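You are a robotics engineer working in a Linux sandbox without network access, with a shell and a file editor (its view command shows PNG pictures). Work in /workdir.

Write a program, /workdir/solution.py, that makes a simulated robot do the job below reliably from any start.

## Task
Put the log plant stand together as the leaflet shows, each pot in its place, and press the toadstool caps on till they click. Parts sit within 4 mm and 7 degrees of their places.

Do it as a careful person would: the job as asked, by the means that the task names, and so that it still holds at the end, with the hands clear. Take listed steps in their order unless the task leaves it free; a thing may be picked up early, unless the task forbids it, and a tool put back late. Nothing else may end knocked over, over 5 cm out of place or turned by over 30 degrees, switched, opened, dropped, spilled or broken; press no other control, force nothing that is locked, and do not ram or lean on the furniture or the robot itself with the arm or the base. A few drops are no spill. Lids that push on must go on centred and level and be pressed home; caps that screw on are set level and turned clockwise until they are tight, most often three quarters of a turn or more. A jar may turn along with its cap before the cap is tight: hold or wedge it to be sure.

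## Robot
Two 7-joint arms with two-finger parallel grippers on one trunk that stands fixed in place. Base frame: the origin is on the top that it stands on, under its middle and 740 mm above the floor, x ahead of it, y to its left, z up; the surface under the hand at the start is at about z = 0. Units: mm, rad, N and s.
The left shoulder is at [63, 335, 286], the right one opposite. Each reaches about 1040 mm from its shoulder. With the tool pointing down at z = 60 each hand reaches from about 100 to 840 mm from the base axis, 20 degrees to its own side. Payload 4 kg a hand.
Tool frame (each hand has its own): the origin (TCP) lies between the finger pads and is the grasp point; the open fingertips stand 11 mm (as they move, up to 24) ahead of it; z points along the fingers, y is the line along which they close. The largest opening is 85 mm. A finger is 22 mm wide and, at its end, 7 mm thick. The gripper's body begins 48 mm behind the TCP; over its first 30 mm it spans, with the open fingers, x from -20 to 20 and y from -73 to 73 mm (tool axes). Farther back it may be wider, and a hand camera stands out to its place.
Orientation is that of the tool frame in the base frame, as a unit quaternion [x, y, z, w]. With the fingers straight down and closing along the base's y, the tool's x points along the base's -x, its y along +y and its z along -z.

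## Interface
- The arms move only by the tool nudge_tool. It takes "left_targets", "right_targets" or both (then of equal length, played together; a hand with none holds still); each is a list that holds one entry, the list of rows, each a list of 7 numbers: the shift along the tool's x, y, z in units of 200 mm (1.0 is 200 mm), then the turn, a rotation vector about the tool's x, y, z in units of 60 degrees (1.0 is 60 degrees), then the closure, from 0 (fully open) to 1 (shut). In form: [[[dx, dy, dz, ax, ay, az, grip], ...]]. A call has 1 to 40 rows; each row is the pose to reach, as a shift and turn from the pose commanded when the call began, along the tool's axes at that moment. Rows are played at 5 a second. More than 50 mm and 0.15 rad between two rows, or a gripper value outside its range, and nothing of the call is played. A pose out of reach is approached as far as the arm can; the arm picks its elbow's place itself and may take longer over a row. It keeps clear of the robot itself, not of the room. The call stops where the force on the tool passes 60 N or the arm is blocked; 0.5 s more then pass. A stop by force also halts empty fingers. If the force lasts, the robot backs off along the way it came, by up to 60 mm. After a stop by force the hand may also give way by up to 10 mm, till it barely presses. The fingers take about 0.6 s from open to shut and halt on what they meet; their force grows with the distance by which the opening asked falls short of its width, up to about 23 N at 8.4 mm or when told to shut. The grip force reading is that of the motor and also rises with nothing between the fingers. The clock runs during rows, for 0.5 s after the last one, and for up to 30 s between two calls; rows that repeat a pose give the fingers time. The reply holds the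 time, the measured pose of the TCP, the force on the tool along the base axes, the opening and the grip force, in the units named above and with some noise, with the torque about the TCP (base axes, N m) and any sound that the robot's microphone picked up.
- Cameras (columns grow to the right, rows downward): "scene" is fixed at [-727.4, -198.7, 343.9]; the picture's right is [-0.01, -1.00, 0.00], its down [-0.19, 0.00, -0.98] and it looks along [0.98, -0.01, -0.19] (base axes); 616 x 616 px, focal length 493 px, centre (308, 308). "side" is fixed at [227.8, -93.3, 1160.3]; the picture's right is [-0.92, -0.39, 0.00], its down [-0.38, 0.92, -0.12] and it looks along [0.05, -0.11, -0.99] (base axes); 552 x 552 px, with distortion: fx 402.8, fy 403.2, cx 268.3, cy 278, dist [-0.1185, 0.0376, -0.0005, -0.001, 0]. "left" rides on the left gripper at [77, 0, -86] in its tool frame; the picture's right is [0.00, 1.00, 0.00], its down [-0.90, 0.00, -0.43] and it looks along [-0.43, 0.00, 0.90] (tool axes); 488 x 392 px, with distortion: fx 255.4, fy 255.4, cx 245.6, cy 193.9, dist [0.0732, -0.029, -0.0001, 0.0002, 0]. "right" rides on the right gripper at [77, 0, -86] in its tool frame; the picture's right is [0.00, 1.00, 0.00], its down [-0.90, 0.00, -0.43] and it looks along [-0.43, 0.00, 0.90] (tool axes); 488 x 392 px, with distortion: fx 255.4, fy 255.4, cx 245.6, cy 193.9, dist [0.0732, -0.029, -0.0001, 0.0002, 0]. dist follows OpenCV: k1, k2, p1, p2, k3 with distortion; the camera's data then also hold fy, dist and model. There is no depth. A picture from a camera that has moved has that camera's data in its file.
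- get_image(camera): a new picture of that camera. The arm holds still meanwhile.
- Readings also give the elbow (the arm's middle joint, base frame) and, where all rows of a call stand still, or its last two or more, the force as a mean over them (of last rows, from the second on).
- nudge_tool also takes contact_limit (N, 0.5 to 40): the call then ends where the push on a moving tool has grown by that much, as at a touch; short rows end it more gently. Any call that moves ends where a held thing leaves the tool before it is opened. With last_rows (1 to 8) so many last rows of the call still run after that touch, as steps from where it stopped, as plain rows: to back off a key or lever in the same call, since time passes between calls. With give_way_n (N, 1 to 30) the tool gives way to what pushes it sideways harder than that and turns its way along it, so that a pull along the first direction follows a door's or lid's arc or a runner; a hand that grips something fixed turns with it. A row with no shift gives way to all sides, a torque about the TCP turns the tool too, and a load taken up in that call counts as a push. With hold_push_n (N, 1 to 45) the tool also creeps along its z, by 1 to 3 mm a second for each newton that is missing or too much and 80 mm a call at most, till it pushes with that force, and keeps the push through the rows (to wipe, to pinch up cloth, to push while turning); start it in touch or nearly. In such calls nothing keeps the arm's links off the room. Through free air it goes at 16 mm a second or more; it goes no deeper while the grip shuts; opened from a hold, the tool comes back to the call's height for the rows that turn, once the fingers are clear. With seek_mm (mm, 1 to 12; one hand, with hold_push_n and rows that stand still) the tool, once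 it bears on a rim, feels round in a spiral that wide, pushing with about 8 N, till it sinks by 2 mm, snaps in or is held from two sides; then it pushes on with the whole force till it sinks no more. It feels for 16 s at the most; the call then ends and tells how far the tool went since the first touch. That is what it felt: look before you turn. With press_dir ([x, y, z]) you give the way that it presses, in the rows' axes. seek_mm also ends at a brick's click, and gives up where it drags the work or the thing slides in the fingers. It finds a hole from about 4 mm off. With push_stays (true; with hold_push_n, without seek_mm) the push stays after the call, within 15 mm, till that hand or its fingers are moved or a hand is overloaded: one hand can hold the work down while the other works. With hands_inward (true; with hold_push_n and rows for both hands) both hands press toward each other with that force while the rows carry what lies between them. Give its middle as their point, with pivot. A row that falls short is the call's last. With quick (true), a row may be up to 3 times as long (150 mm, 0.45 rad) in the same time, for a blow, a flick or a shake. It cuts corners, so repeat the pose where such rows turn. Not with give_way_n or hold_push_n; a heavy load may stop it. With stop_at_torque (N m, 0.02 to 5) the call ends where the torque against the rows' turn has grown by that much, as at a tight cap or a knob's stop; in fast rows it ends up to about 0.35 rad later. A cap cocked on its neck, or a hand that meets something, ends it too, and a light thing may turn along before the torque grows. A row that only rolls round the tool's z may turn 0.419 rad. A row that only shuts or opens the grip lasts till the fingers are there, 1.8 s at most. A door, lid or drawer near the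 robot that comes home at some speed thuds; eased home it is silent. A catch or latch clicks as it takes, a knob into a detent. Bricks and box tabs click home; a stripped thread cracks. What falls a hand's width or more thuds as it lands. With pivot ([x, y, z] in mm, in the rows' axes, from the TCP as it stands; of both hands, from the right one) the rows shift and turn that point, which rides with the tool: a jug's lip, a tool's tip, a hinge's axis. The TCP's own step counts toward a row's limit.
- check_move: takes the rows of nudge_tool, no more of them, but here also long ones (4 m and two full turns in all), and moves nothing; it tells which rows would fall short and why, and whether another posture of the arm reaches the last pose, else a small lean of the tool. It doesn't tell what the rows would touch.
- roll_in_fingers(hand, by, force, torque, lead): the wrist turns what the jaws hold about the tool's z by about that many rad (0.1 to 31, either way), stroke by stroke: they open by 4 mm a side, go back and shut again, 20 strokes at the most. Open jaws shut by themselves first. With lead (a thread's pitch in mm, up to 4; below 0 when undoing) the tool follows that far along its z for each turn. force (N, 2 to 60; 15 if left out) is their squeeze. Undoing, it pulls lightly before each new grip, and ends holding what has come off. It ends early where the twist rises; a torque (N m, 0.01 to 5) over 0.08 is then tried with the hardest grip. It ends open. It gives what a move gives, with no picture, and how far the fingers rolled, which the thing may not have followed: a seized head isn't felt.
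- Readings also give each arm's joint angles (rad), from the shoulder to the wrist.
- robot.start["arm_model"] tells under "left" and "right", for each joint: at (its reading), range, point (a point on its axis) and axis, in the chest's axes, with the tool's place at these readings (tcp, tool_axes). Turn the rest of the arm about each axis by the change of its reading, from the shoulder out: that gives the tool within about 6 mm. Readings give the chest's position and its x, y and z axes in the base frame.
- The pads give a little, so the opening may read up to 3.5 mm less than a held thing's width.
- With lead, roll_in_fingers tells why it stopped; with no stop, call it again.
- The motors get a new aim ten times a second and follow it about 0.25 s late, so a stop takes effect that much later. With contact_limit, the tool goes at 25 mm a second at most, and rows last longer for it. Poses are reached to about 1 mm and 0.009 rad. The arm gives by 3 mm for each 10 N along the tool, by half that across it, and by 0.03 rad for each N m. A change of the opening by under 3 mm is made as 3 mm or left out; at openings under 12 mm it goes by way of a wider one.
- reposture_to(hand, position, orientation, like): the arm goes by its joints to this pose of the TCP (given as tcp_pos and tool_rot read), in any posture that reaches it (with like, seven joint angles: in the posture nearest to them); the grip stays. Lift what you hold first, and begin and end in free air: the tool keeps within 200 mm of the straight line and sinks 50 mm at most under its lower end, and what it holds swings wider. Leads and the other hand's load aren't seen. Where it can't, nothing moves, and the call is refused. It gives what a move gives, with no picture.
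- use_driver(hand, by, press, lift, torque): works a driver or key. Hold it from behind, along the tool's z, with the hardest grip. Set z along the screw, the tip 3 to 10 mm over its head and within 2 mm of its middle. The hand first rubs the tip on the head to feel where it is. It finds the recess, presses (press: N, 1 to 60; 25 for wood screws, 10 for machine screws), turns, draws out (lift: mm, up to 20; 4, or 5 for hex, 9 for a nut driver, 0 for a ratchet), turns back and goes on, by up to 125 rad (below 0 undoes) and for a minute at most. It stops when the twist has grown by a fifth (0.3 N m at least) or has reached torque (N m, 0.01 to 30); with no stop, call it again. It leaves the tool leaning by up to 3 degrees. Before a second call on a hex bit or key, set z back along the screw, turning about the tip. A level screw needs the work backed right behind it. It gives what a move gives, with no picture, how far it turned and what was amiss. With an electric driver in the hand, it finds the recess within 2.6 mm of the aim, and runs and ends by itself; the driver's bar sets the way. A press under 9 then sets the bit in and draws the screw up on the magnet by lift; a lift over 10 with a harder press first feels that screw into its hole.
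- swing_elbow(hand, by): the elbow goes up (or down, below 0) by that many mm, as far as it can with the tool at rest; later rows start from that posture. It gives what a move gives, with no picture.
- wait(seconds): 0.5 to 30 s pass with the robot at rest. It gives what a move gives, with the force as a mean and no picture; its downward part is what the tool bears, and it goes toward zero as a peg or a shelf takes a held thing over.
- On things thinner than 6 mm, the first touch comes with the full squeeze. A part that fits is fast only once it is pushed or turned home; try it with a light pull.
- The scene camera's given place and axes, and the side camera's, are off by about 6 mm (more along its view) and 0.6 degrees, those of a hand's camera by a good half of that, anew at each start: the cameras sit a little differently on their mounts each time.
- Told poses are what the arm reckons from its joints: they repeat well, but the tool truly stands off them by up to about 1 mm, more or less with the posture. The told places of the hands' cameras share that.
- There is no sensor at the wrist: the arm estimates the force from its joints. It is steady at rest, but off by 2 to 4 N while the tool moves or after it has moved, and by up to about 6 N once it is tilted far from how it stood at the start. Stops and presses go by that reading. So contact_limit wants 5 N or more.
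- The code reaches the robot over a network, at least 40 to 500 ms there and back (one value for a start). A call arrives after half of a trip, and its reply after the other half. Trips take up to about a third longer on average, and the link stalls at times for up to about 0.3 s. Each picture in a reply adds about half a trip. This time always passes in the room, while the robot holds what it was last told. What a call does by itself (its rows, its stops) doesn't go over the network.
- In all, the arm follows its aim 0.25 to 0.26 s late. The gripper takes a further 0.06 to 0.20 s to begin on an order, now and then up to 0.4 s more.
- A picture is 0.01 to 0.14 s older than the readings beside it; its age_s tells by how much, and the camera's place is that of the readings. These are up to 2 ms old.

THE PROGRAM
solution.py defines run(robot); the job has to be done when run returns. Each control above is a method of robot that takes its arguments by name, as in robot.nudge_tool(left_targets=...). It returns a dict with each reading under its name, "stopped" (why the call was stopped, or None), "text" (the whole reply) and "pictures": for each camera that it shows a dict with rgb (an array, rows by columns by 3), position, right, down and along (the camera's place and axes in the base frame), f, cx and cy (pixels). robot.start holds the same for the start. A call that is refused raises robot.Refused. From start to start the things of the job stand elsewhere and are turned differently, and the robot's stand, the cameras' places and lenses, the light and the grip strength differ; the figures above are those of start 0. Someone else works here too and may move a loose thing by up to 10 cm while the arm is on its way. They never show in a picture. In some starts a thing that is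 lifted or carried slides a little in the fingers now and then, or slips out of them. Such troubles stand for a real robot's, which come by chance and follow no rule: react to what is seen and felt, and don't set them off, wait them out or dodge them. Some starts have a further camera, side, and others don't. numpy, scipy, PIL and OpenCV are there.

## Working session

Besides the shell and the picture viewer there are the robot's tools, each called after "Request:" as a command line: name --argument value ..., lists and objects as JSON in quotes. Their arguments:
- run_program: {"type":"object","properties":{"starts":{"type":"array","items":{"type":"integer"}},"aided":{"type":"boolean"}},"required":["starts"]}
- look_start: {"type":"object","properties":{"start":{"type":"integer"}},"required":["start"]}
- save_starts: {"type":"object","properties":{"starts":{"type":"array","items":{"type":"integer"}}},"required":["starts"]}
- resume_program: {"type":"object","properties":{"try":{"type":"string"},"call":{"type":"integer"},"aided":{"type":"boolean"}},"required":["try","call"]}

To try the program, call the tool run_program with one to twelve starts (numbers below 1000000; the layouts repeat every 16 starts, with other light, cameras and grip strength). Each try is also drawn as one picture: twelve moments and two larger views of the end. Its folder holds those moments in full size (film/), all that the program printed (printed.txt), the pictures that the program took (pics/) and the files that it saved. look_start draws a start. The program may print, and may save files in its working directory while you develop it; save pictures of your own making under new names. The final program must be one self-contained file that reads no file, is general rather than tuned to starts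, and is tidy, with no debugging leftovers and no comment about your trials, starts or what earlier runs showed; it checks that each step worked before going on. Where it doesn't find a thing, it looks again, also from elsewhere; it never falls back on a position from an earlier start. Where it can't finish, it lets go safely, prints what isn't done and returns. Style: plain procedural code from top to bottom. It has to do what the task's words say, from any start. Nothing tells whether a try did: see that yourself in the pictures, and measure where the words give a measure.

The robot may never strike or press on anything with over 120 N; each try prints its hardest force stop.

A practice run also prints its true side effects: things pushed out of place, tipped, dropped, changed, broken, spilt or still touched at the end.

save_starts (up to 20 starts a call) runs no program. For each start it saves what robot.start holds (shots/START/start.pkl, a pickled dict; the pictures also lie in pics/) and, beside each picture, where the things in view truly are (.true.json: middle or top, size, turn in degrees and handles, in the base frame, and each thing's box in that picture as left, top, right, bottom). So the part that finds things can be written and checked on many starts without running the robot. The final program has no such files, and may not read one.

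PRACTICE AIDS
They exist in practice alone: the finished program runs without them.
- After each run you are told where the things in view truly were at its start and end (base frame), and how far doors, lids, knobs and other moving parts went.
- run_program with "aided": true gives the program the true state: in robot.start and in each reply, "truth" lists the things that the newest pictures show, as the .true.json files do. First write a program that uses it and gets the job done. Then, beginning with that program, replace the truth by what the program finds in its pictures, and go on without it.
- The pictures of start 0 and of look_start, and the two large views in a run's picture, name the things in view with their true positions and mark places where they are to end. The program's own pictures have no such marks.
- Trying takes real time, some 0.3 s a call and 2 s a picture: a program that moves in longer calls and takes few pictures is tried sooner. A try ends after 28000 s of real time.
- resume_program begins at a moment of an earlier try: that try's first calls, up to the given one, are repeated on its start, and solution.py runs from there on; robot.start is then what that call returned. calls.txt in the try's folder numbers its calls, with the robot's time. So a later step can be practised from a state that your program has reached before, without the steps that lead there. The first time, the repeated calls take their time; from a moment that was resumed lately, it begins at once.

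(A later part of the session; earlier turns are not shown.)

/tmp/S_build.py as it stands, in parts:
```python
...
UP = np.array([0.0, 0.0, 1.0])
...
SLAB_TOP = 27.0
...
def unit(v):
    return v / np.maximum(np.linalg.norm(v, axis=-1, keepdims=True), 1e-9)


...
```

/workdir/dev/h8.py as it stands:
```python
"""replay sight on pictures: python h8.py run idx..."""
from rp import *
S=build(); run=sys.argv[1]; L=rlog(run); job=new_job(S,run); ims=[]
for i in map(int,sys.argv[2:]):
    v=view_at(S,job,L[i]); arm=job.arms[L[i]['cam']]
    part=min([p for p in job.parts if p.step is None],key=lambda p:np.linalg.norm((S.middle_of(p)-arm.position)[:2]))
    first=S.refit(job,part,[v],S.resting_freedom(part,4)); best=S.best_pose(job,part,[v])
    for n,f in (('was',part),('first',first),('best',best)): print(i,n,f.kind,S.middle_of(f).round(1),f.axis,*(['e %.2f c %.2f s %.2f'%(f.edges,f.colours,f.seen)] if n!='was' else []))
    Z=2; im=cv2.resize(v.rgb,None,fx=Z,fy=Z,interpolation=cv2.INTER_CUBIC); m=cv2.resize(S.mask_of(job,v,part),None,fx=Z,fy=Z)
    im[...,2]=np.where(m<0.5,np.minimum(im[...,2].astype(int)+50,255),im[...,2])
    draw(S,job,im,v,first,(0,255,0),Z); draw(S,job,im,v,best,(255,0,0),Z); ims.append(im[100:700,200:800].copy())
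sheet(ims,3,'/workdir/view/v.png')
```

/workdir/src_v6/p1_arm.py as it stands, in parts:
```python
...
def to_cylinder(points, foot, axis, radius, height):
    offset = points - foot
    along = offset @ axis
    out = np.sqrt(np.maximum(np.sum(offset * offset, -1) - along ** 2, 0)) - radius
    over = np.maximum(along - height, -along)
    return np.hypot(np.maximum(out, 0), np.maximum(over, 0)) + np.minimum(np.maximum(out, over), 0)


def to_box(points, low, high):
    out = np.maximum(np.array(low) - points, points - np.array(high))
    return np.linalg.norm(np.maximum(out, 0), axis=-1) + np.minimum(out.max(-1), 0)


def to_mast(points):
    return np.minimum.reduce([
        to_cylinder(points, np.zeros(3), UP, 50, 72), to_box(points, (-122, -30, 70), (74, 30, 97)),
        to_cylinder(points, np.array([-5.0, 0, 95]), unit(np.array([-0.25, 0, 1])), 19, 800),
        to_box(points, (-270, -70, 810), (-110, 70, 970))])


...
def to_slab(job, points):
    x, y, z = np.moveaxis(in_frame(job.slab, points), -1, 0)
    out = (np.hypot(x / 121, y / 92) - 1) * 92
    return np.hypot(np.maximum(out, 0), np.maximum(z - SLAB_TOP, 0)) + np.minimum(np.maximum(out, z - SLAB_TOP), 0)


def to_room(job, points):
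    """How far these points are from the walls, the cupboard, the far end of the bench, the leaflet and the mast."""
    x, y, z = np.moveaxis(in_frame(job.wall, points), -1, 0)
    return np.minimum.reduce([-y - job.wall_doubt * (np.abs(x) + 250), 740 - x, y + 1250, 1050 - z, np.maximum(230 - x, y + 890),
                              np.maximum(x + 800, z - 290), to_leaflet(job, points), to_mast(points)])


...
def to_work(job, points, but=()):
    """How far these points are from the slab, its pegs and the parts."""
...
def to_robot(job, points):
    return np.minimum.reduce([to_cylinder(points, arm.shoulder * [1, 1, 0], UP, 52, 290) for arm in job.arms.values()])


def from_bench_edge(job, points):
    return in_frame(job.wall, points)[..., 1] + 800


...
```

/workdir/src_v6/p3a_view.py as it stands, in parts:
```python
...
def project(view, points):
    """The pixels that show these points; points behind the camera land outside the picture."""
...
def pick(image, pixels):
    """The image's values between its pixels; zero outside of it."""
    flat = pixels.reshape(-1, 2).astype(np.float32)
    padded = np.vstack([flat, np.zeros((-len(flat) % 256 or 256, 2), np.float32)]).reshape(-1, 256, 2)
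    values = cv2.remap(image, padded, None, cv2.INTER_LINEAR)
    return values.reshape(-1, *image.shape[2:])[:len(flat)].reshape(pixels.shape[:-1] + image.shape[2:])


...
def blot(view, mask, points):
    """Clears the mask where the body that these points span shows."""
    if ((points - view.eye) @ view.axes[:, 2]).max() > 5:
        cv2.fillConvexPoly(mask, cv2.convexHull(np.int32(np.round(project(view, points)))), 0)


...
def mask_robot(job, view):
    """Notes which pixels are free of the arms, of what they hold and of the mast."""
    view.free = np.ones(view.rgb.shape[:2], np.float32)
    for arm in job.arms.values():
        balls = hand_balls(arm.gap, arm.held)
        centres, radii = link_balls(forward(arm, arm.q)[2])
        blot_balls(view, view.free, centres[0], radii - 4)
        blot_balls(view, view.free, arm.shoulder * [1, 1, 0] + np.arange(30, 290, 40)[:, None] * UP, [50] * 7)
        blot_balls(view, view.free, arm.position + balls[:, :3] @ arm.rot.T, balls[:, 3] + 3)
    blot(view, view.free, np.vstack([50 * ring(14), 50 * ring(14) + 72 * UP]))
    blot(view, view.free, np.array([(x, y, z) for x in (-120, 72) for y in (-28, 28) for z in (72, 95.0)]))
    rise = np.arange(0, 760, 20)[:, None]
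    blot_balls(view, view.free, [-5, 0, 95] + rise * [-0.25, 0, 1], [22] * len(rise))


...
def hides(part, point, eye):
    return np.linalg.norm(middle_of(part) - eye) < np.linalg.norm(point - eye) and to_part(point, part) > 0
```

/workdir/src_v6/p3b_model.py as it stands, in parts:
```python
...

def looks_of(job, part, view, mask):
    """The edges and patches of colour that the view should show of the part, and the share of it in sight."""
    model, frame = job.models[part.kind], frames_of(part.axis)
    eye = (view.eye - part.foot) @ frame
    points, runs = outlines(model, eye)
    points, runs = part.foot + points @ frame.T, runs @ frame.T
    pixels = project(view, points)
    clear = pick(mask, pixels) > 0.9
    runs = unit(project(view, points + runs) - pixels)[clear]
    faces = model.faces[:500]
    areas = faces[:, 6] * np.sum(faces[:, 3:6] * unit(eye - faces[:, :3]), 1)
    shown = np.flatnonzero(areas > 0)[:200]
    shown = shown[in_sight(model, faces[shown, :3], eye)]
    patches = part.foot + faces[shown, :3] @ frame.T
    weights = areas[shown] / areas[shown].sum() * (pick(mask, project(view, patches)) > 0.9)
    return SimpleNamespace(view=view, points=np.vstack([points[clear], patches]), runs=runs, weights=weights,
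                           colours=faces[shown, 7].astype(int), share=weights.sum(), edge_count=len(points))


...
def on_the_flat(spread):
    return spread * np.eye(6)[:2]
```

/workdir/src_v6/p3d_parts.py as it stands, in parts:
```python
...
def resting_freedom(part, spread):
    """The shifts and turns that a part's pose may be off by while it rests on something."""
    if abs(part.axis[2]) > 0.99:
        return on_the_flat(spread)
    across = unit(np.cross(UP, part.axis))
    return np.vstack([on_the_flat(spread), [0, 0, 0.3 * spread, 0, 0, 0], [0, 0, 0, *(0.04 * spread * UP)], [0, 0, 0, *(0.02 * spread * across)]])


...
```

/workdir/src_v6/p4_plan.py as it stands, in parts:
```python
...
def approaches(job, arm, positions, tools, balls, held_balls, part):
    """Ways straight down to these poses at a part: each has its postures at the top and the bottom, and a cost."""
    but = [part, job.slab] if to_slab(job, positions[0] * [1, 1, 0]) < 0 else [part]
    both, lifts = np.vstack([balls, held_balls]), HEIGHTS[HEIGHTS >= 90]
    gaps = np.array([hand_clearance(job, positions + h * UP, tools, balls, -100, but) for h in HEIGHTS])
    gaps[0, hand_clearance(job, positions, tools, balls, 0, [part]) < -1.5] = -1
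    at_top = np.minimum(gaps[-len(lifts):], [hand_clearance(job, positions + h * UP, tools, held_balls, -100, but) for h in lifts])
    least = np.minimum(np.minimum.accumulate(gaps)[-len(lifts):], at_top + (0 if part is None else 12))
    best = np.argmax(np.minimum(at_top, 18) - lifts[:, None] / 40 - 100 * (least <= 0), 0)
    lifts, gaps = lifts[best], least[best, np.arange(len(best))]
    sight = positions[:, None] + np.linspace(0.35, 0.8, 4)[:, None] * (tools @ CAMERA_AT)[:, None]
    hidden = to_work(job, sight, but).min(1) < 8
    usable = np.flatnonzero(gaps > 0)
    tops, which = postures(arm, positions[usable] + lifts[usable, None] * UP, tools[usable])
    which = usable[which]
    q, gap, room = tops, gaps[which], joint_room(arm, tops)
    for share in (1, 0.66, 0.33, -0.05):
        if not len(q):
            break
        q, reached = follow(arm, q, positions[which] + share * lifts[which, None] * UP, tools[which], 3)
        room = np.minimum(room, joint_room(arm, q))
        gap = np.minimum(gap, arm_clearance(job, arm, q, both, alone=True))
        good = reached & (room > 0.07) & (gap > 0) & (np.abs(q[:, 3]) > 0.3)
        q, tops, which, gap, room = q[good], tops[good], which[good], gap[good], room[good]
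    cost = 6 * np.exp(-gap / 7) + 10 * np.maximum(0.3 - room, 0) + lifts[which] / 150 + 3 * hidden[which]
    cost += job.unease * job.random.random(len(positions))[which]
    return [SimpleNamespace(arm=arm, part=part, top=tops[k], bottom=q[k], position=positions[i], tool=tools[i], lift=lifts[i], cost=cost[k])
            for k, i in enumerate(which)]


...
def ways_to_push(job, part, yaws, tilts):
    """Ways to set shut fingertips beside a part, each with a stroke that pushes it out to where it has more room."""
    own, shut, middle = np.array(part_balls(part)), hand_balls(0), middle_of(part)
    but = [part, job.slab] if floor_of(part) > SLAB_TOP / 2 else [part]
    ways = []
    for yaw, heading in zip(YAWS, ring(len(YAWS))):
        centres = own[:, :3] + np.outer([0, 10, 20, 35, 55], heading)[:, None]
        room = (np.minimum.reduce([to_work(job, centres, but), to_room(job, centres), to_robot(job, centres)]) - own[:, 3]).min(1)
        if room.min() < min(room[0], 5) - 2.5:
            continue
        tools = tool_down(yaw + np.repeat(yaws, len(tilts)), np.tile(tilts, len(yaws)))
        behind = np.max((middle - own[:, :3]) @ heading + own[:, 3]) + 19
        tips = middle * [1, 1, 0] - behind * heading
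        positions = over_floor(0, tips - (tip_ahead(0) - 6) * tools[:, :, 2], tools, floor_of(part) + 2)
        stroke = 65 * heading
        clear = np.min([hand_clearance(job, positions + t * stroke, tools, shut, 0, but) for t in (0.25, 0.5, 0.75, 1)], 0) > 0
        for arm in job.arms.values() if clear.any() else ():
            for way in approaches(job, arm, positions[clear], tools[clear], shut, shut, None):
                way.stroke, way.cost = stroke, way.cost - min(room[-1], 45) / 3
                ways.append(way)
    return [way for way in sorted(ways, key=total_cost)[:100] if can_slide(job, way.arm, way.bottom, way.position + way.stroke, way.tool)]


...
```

View /workdir/view/v.png

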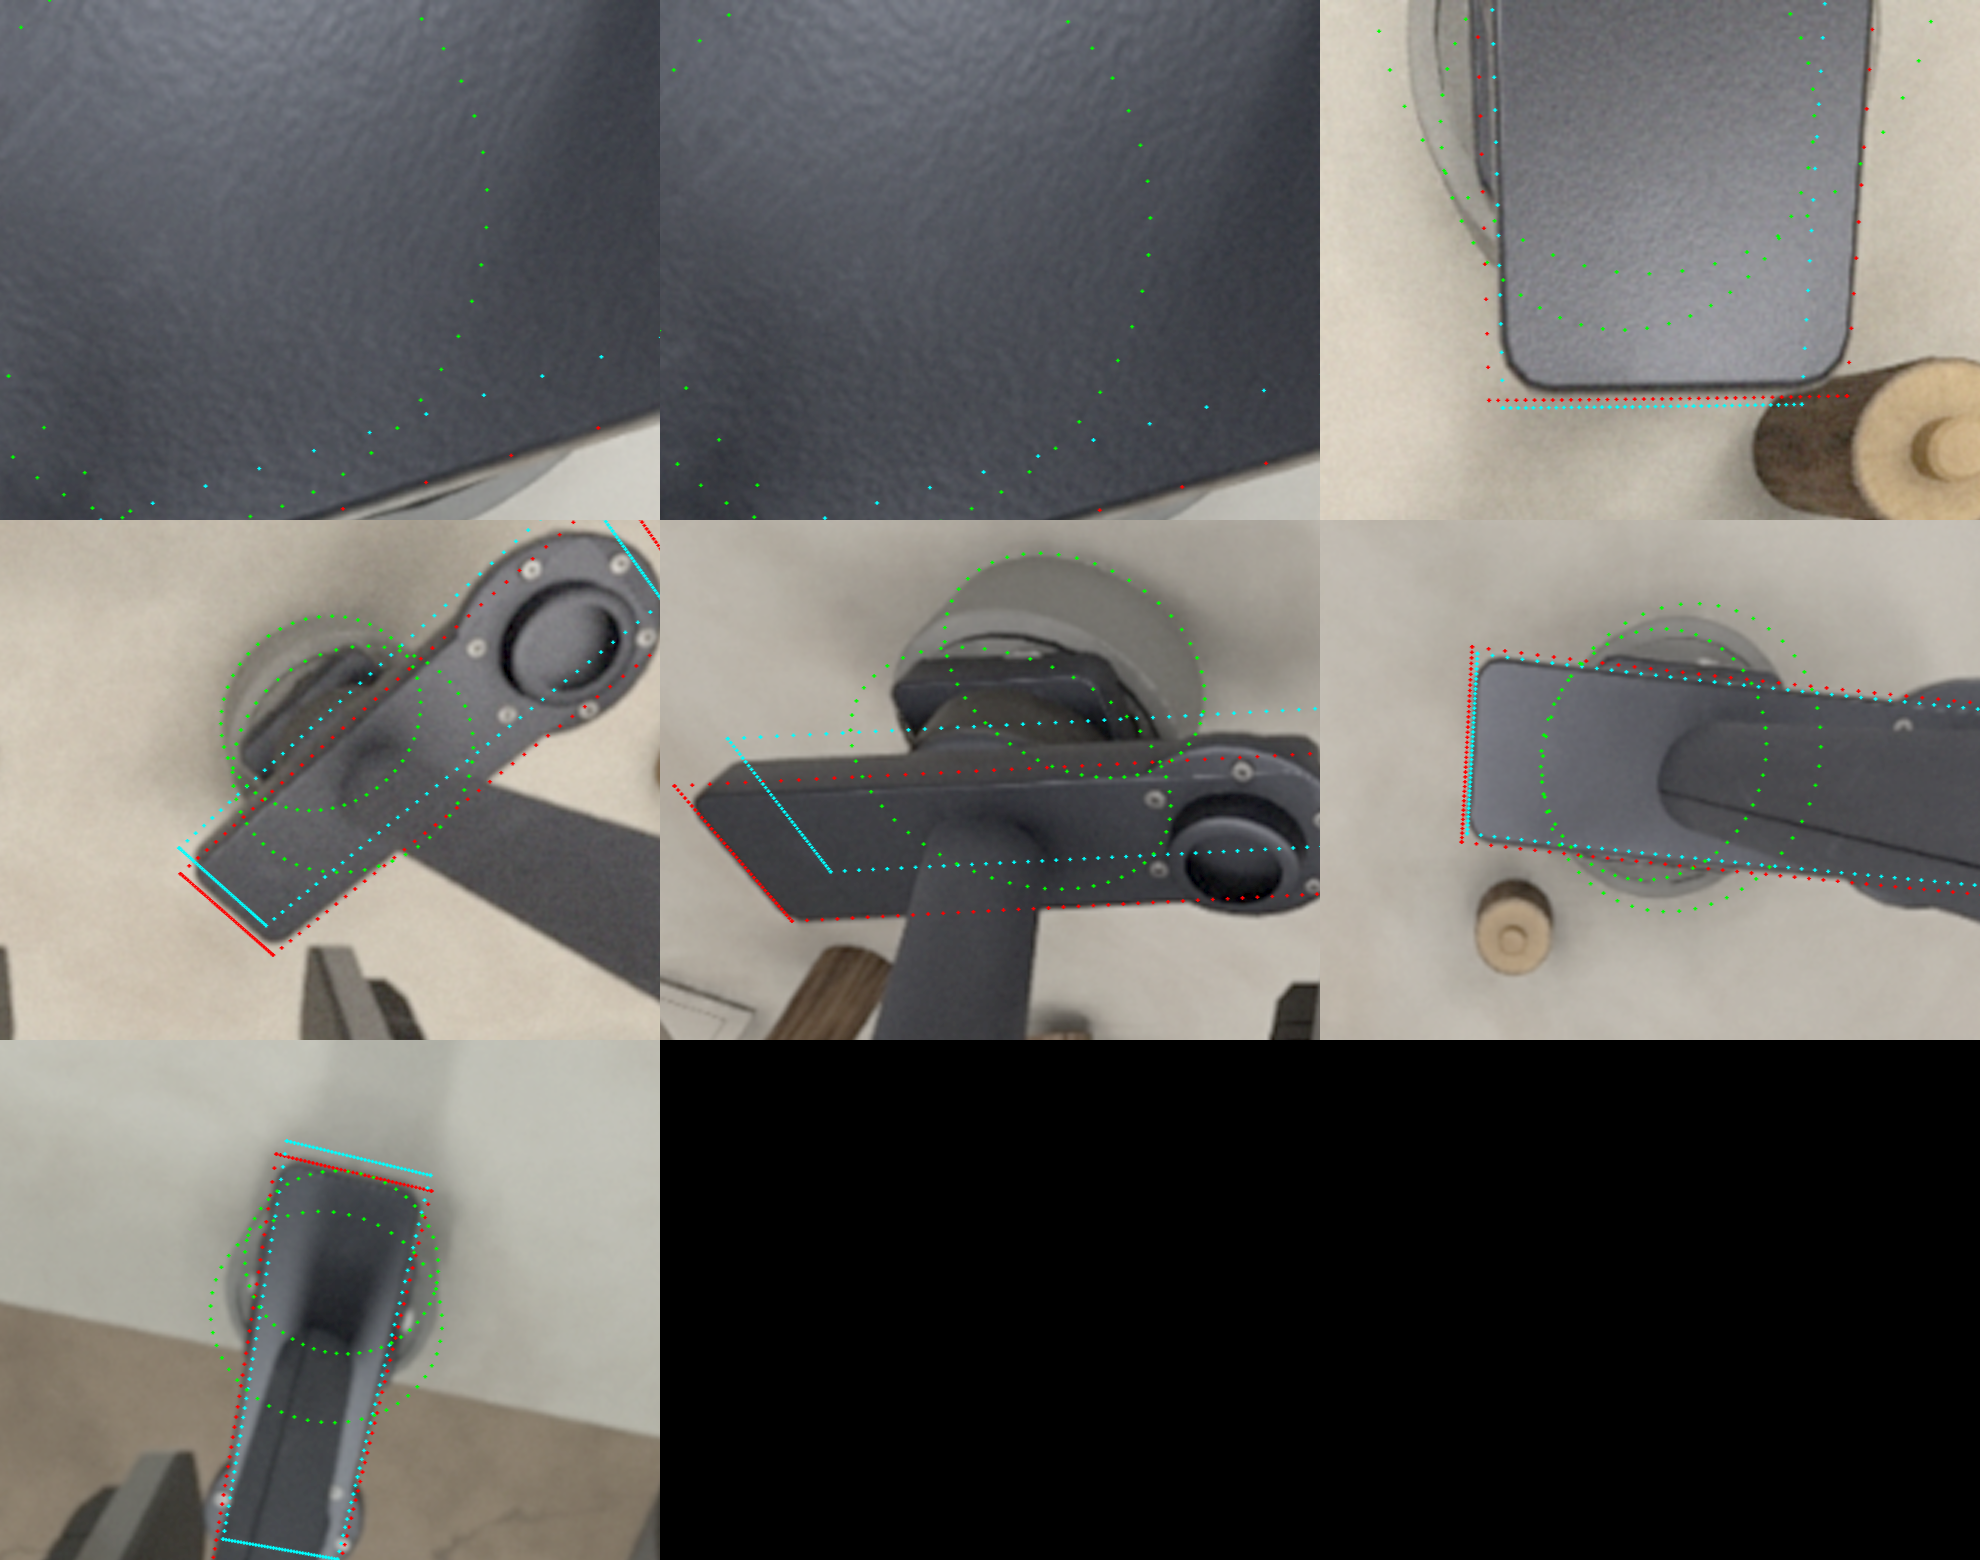

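```bash
cd /workdir; cat > /tmp/edit4.py <<'EOF'
def sub(path,old,new):
    s=open(path).read(); assert s.count(old)==1,(path,s.count(old),old[:60]); open(path,'w').write(s.replace(old,new))
sub('src/p1_arm.py','''        to_cylinder(points, np.zeros(3), UP, 50, 72), to_box(points, (-122, -30, 70), (74, 30, 97)),
''','''        to_cylinder(points, np.zeros(3), UP, 50, 88), to_box(points, (-90, -28, 88), (74, 28, 105)),
        to_cylinder(points, np.array([-90.0, 0, 88]), UP, 39, 30),
''')
sub('src/p3a_view.py','''    blot(view, view.free, np.array([(x, y, z) for x in (-120, 72) for y in (-28, 28) for z in (72, 95.0)]))
''','''    blot(view, view.free, np.mgrid[-128:76:15j, -29:29:7j, 90:106:2j].reshape(3, -1).T)
''')
sub('src/p3b_model.py','''def looks_of(job, part, view, mask):''','''def in_the_clear(job, view, mask, points):
    """Which of these points neither the mask nor the slab hides."""
    share = (SLAB_TOP - 5 - points[:, 2:]) / (view.eye[2] - points[:, 2:])
    behind_slab = (share[:, 0] > 0) & (to_slab(job, points + share * (view.eye - points)) < -1)
    return (pick(mask, project(view, points)) > 0.9) & ~behind_slab


def looks_of(job, part, view, mask):''')
sub('src/p3b_model.py','''    pixels = project(view, points)
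    clear = pick(mask, pixels) > 0.9
    runs = unit(project(view, points + runs) - pixels)[clear]
''','''    clear = in_the_clear(job, view, mask, points)
    runs = unit(project(view, points + runs) - project(view, points))[clear]
''')
sub('src/p3b_model.py','''areas[shown].sum() * (pick(mask, project(view, patches)) > 0.9)''','''areas[shown].sum() * in_the_clear(job, view, mask, patches)''')
sub('src/p3d_parts.py','''    across = unit(np.cross(UP, part.axis))
    return np.vstack([on_the_flat(spread), [0, 0, 0.3 * spread, 0, 0, 0], [0, 0, 0, *(0.04 * spread * UP)], [0, 0, 0, *(0.02 * spread * across)]])
''','''    across, play = unit(np.cross(UP, part.axis)), min(spread, 4)
    return np.vstack([on_the_flat(spread), [0, 0, 0.3 * play, 0, 0, 0], [0, 0, 0, *(0.04 * spread * UP)], [0, 0, 0, *(0.02 * play * across)]])
''')
sub('src/p4_plan.py','''    hidden = to_work(job, sight, but).min(1) < 8
''','''    hidden = np.minimum(to_work(job, sight, but), to_mast(sight)).min(1) < 8
''')
sub('src/p4_plan.py','''        room = (np.minimum.reduce([to_work(job, centres, but), to_room(job, centres), to_robot(job, centres)]) - own[:, 3]).min(1)
''','''        gaps = [to_work(job, centres, but), to_room(job, centres), to_robot(job, centres), from_bench_edge(job, centres) - 90]
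        room = (np.minimum.reduce(gaps) - own[:, 3]).min(1)
''')
EOF
python /tmp/edit4.py; cd dev; python h8.py 020_start76 226 227 230 233 285 286;  python h8.py 020_start72 87 88 91 94 97 100
```

```text
226 was stalk [63.2 51.9  9.2] [-0.54 -0.83 -0.11]
226 first stalk [63.5 51.2  8.7] [-0.54 -0.83 -0.12] e 0.70 c 0.50 s 0.90
226 best stalk [63.6 51.2  9.3] [-0.54 -0.84 -0.09] e 0.70 c 0.49 s 0.90
227 was stalk [63.7 51.4  8.7] [-0.54 -0.84 -0.11]
227 first stalk [63.4 51.2  9. ] [-0.53 -0.84 -0.12] e 0.66 c 0.51 s 0.38
227 best stalk [63.7 51.1  9.2] [-0.52 -0.85 -0.12] e 0.66 c 0.52 s 0.38
230 was stalk [63.6 51.8  8.3] [-0.54 -0.84 -0.1 ]
230 first stalk [63.7 51.8  8.3] [-0.52 -0.85 -0.1 ] e 0.68 c 0.48 s 0.40
230 best stalk [63.8 51.7  8.5] [-0.52 -0.84 -0.11] e 0.67 c 0.47 s 0.40
233 was stalk [64.  52.6  5.9] [-0.54 -0.83 -0.17]
233 first stalk [63.7 53.4  5.6] [-0.56 -0.82 -0.16] e 0.76 c 0.53 s 0.47
233 best stalk [63.7 53.3  6.1] [-0.55 -0.82 -0.17] e 0.77 c 0.53 s 0.47
285 was stalk [91.1 50.1  8.9] [-0.51 -0.86 -0.1 ]
285 first stalk [90.8 50.7  8.7] [-0.54 -0.83 -0.12] e 0.56 c 0.82 s 0.75
285 best stalk [91.1 51.3  8.5] [-0.53 -0.81 -0.24] e 0.65 c 0.83 s 0.75
286 was stalk [91.1 50.8  8.7] [-0.53 -0.84 -0.1 ]
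286 first stalk [91.1 50.8  8.7] [-0.53 -0.84 -0.1 ] e 0.00 c 0.00 s 0.00
286 best stalk [91.1 50.8  8.7] [-0.53 -0.84 -0.1 ] e 0.00 c 0.00 s 0.00
87 was stalk [278.2 -54.5   9.7] [ 0.28 -0.95 -0.11]
87 first stalk [278.  -54.4   9.2] [ 0.28 -0.96 -0.09] e 0.57 c 0.69 s 1.00
87 best stalk [278.  -54.7   9.6] [ 0.28 -0.96 -0.09] e 0.57 c 0.69 s 1.00
88 was stalk [278.  -54.7   9.6] [ 0.28 -0.96 -0.1 ]
88 first stalk [277.  -46.4   9.7] [ 0.24 -0.96  0.13] e 0.38 c 0.71 s 1.00
88 best stalk [273.6 -27.    8.5] [ 0.    0.94 -0.33] e 0.65 c 0.86 s 1.00
91 was stalk [277.9 -54.9  10. ] [ 0.28 -0.95 -0.1 ]
91 first stalk [277.4 -52.   10. ] [ 0.27 -0.96  0.  ] e 0.39 c 0.57 s 0.95
91 best stalk [274.2 -30.8   9.2] [-0.04  0.97 -0.25] e 0.41 c 0.77 s 1.00
94 was stalk [278.  -52.6   7.5] [ 0.28 -0.95 -0.12]
94 first stalk [278.  -51.    7.9] [ 0.29 -0.95 -0.09] e 0.35 c 0.52 s 0.93
94 best stalk [274.7 -30.9   9.2] [-0.02  0.97 -0.26] e 0.41 c 0.78 s 1.00
97 was stalk [277.8 -55.   10.3] [ 0.28 -0.95 -0.1 ]
97 first stalk [277.7 -54.2   9.8] [ 0.27 -0.96 -0.09] e 0.45 c 0.55 s 0.92
97 best stalk [275.2 -33.1  10.1] [ 0.02  0.96 -0.29] e 0.45 c 0.79 s 1.00
100 was stalk [277.9 -54.1   9.5] [ 0.29 -0.95 -0.09]
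100 first stalk [277.2 -53.5   9.6] [ 0.25 -0.97 -0.06] e 0.40 c 0.51 s 0.92
100 best stalk [274.5 -33.8  10.7] [ 0.04  0.93 -0.36] e 0.57 c 0.78 s 1.00
```

View /workdir/view/v.png

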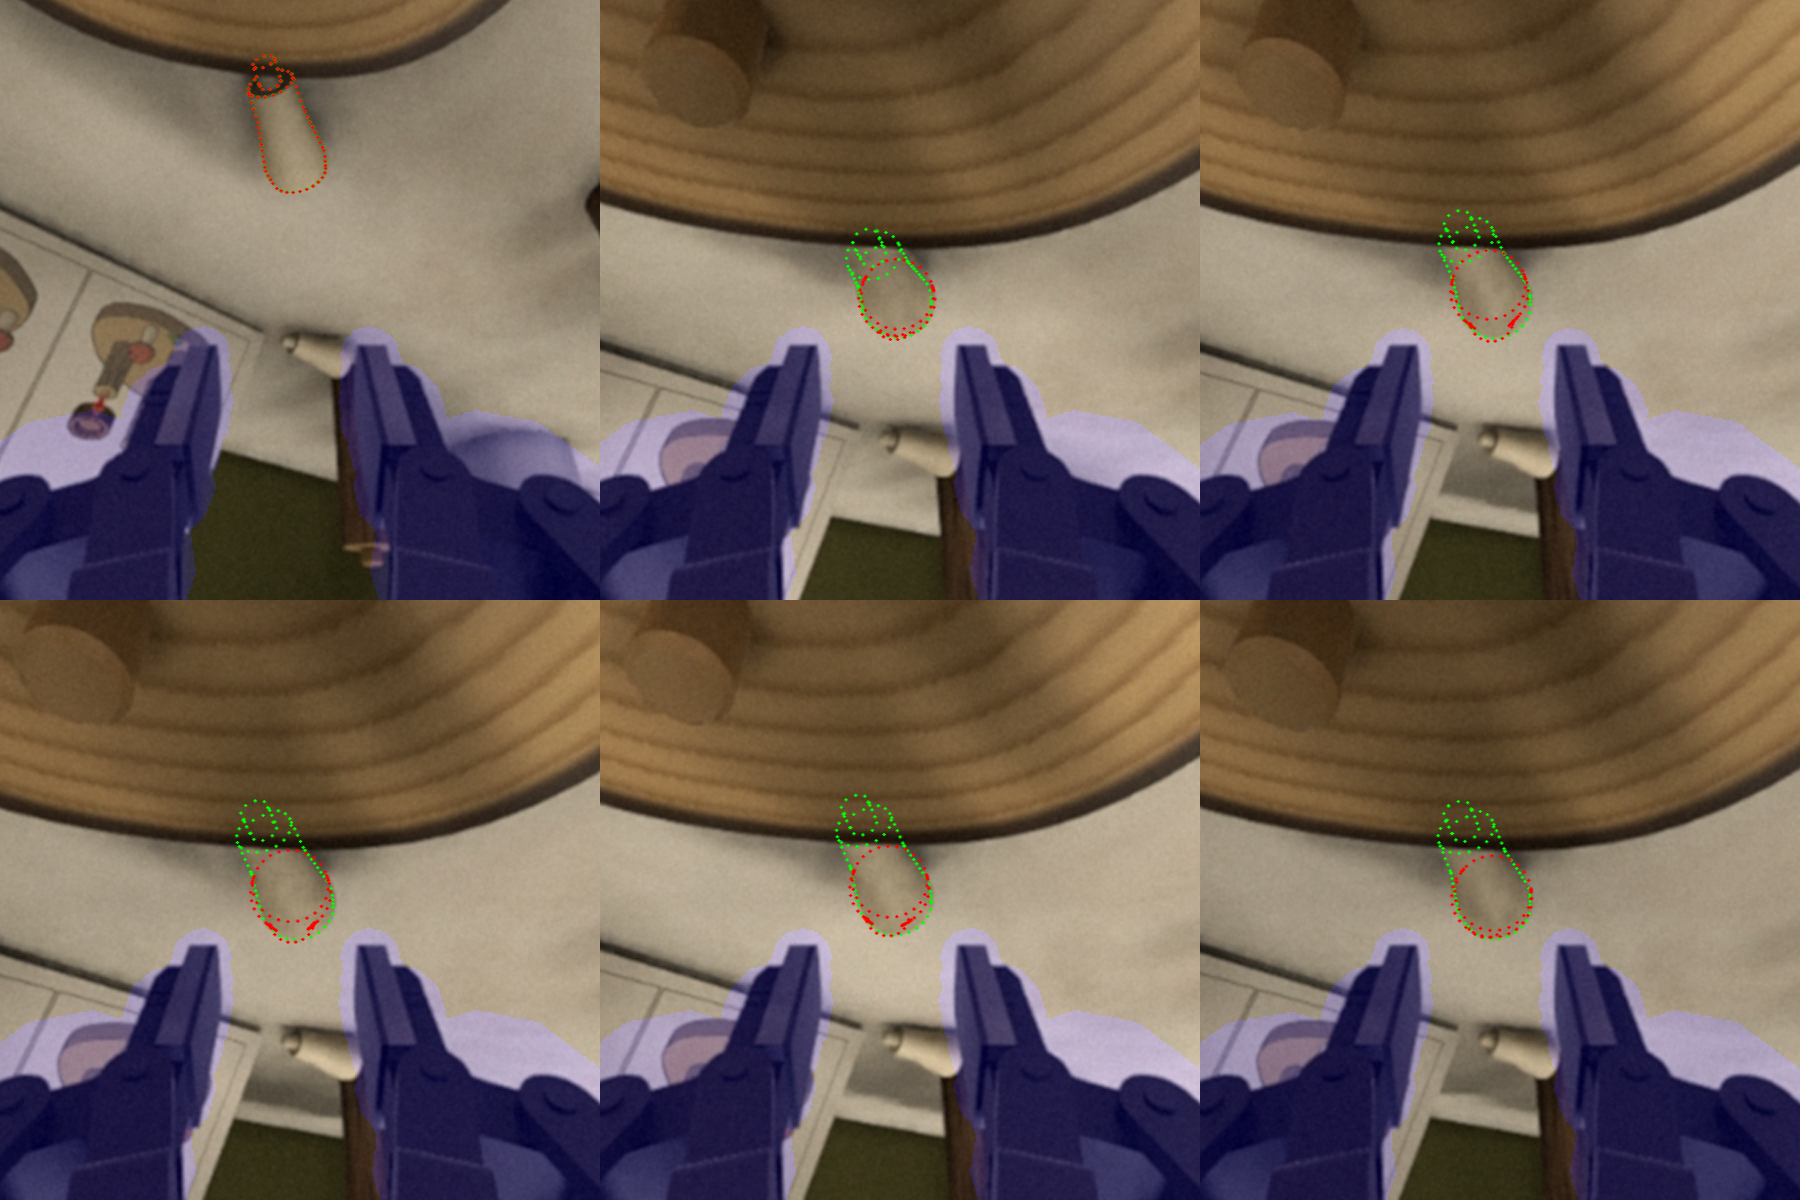

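```bash
cd /workdir; ls; wc -l src/*.py
```

```text
dev
pics
runs
shots
solution.py
src
src_v1
src_v2
src_v3
src_v4
src_v5
src_v6
start0
view
  125 src/p0_head.py
  246 src/p1_arm.py
  241 src/p2_move.py
  146 src/p3a_view.py
  135 src/p3b_model.py
  127 src/p3c_room.py
  108 src/p3d_parts.py
  204 src/p4_plan.py
  251 src/p5_stock.py
  293 src/p6_job.py
 1876 total
```

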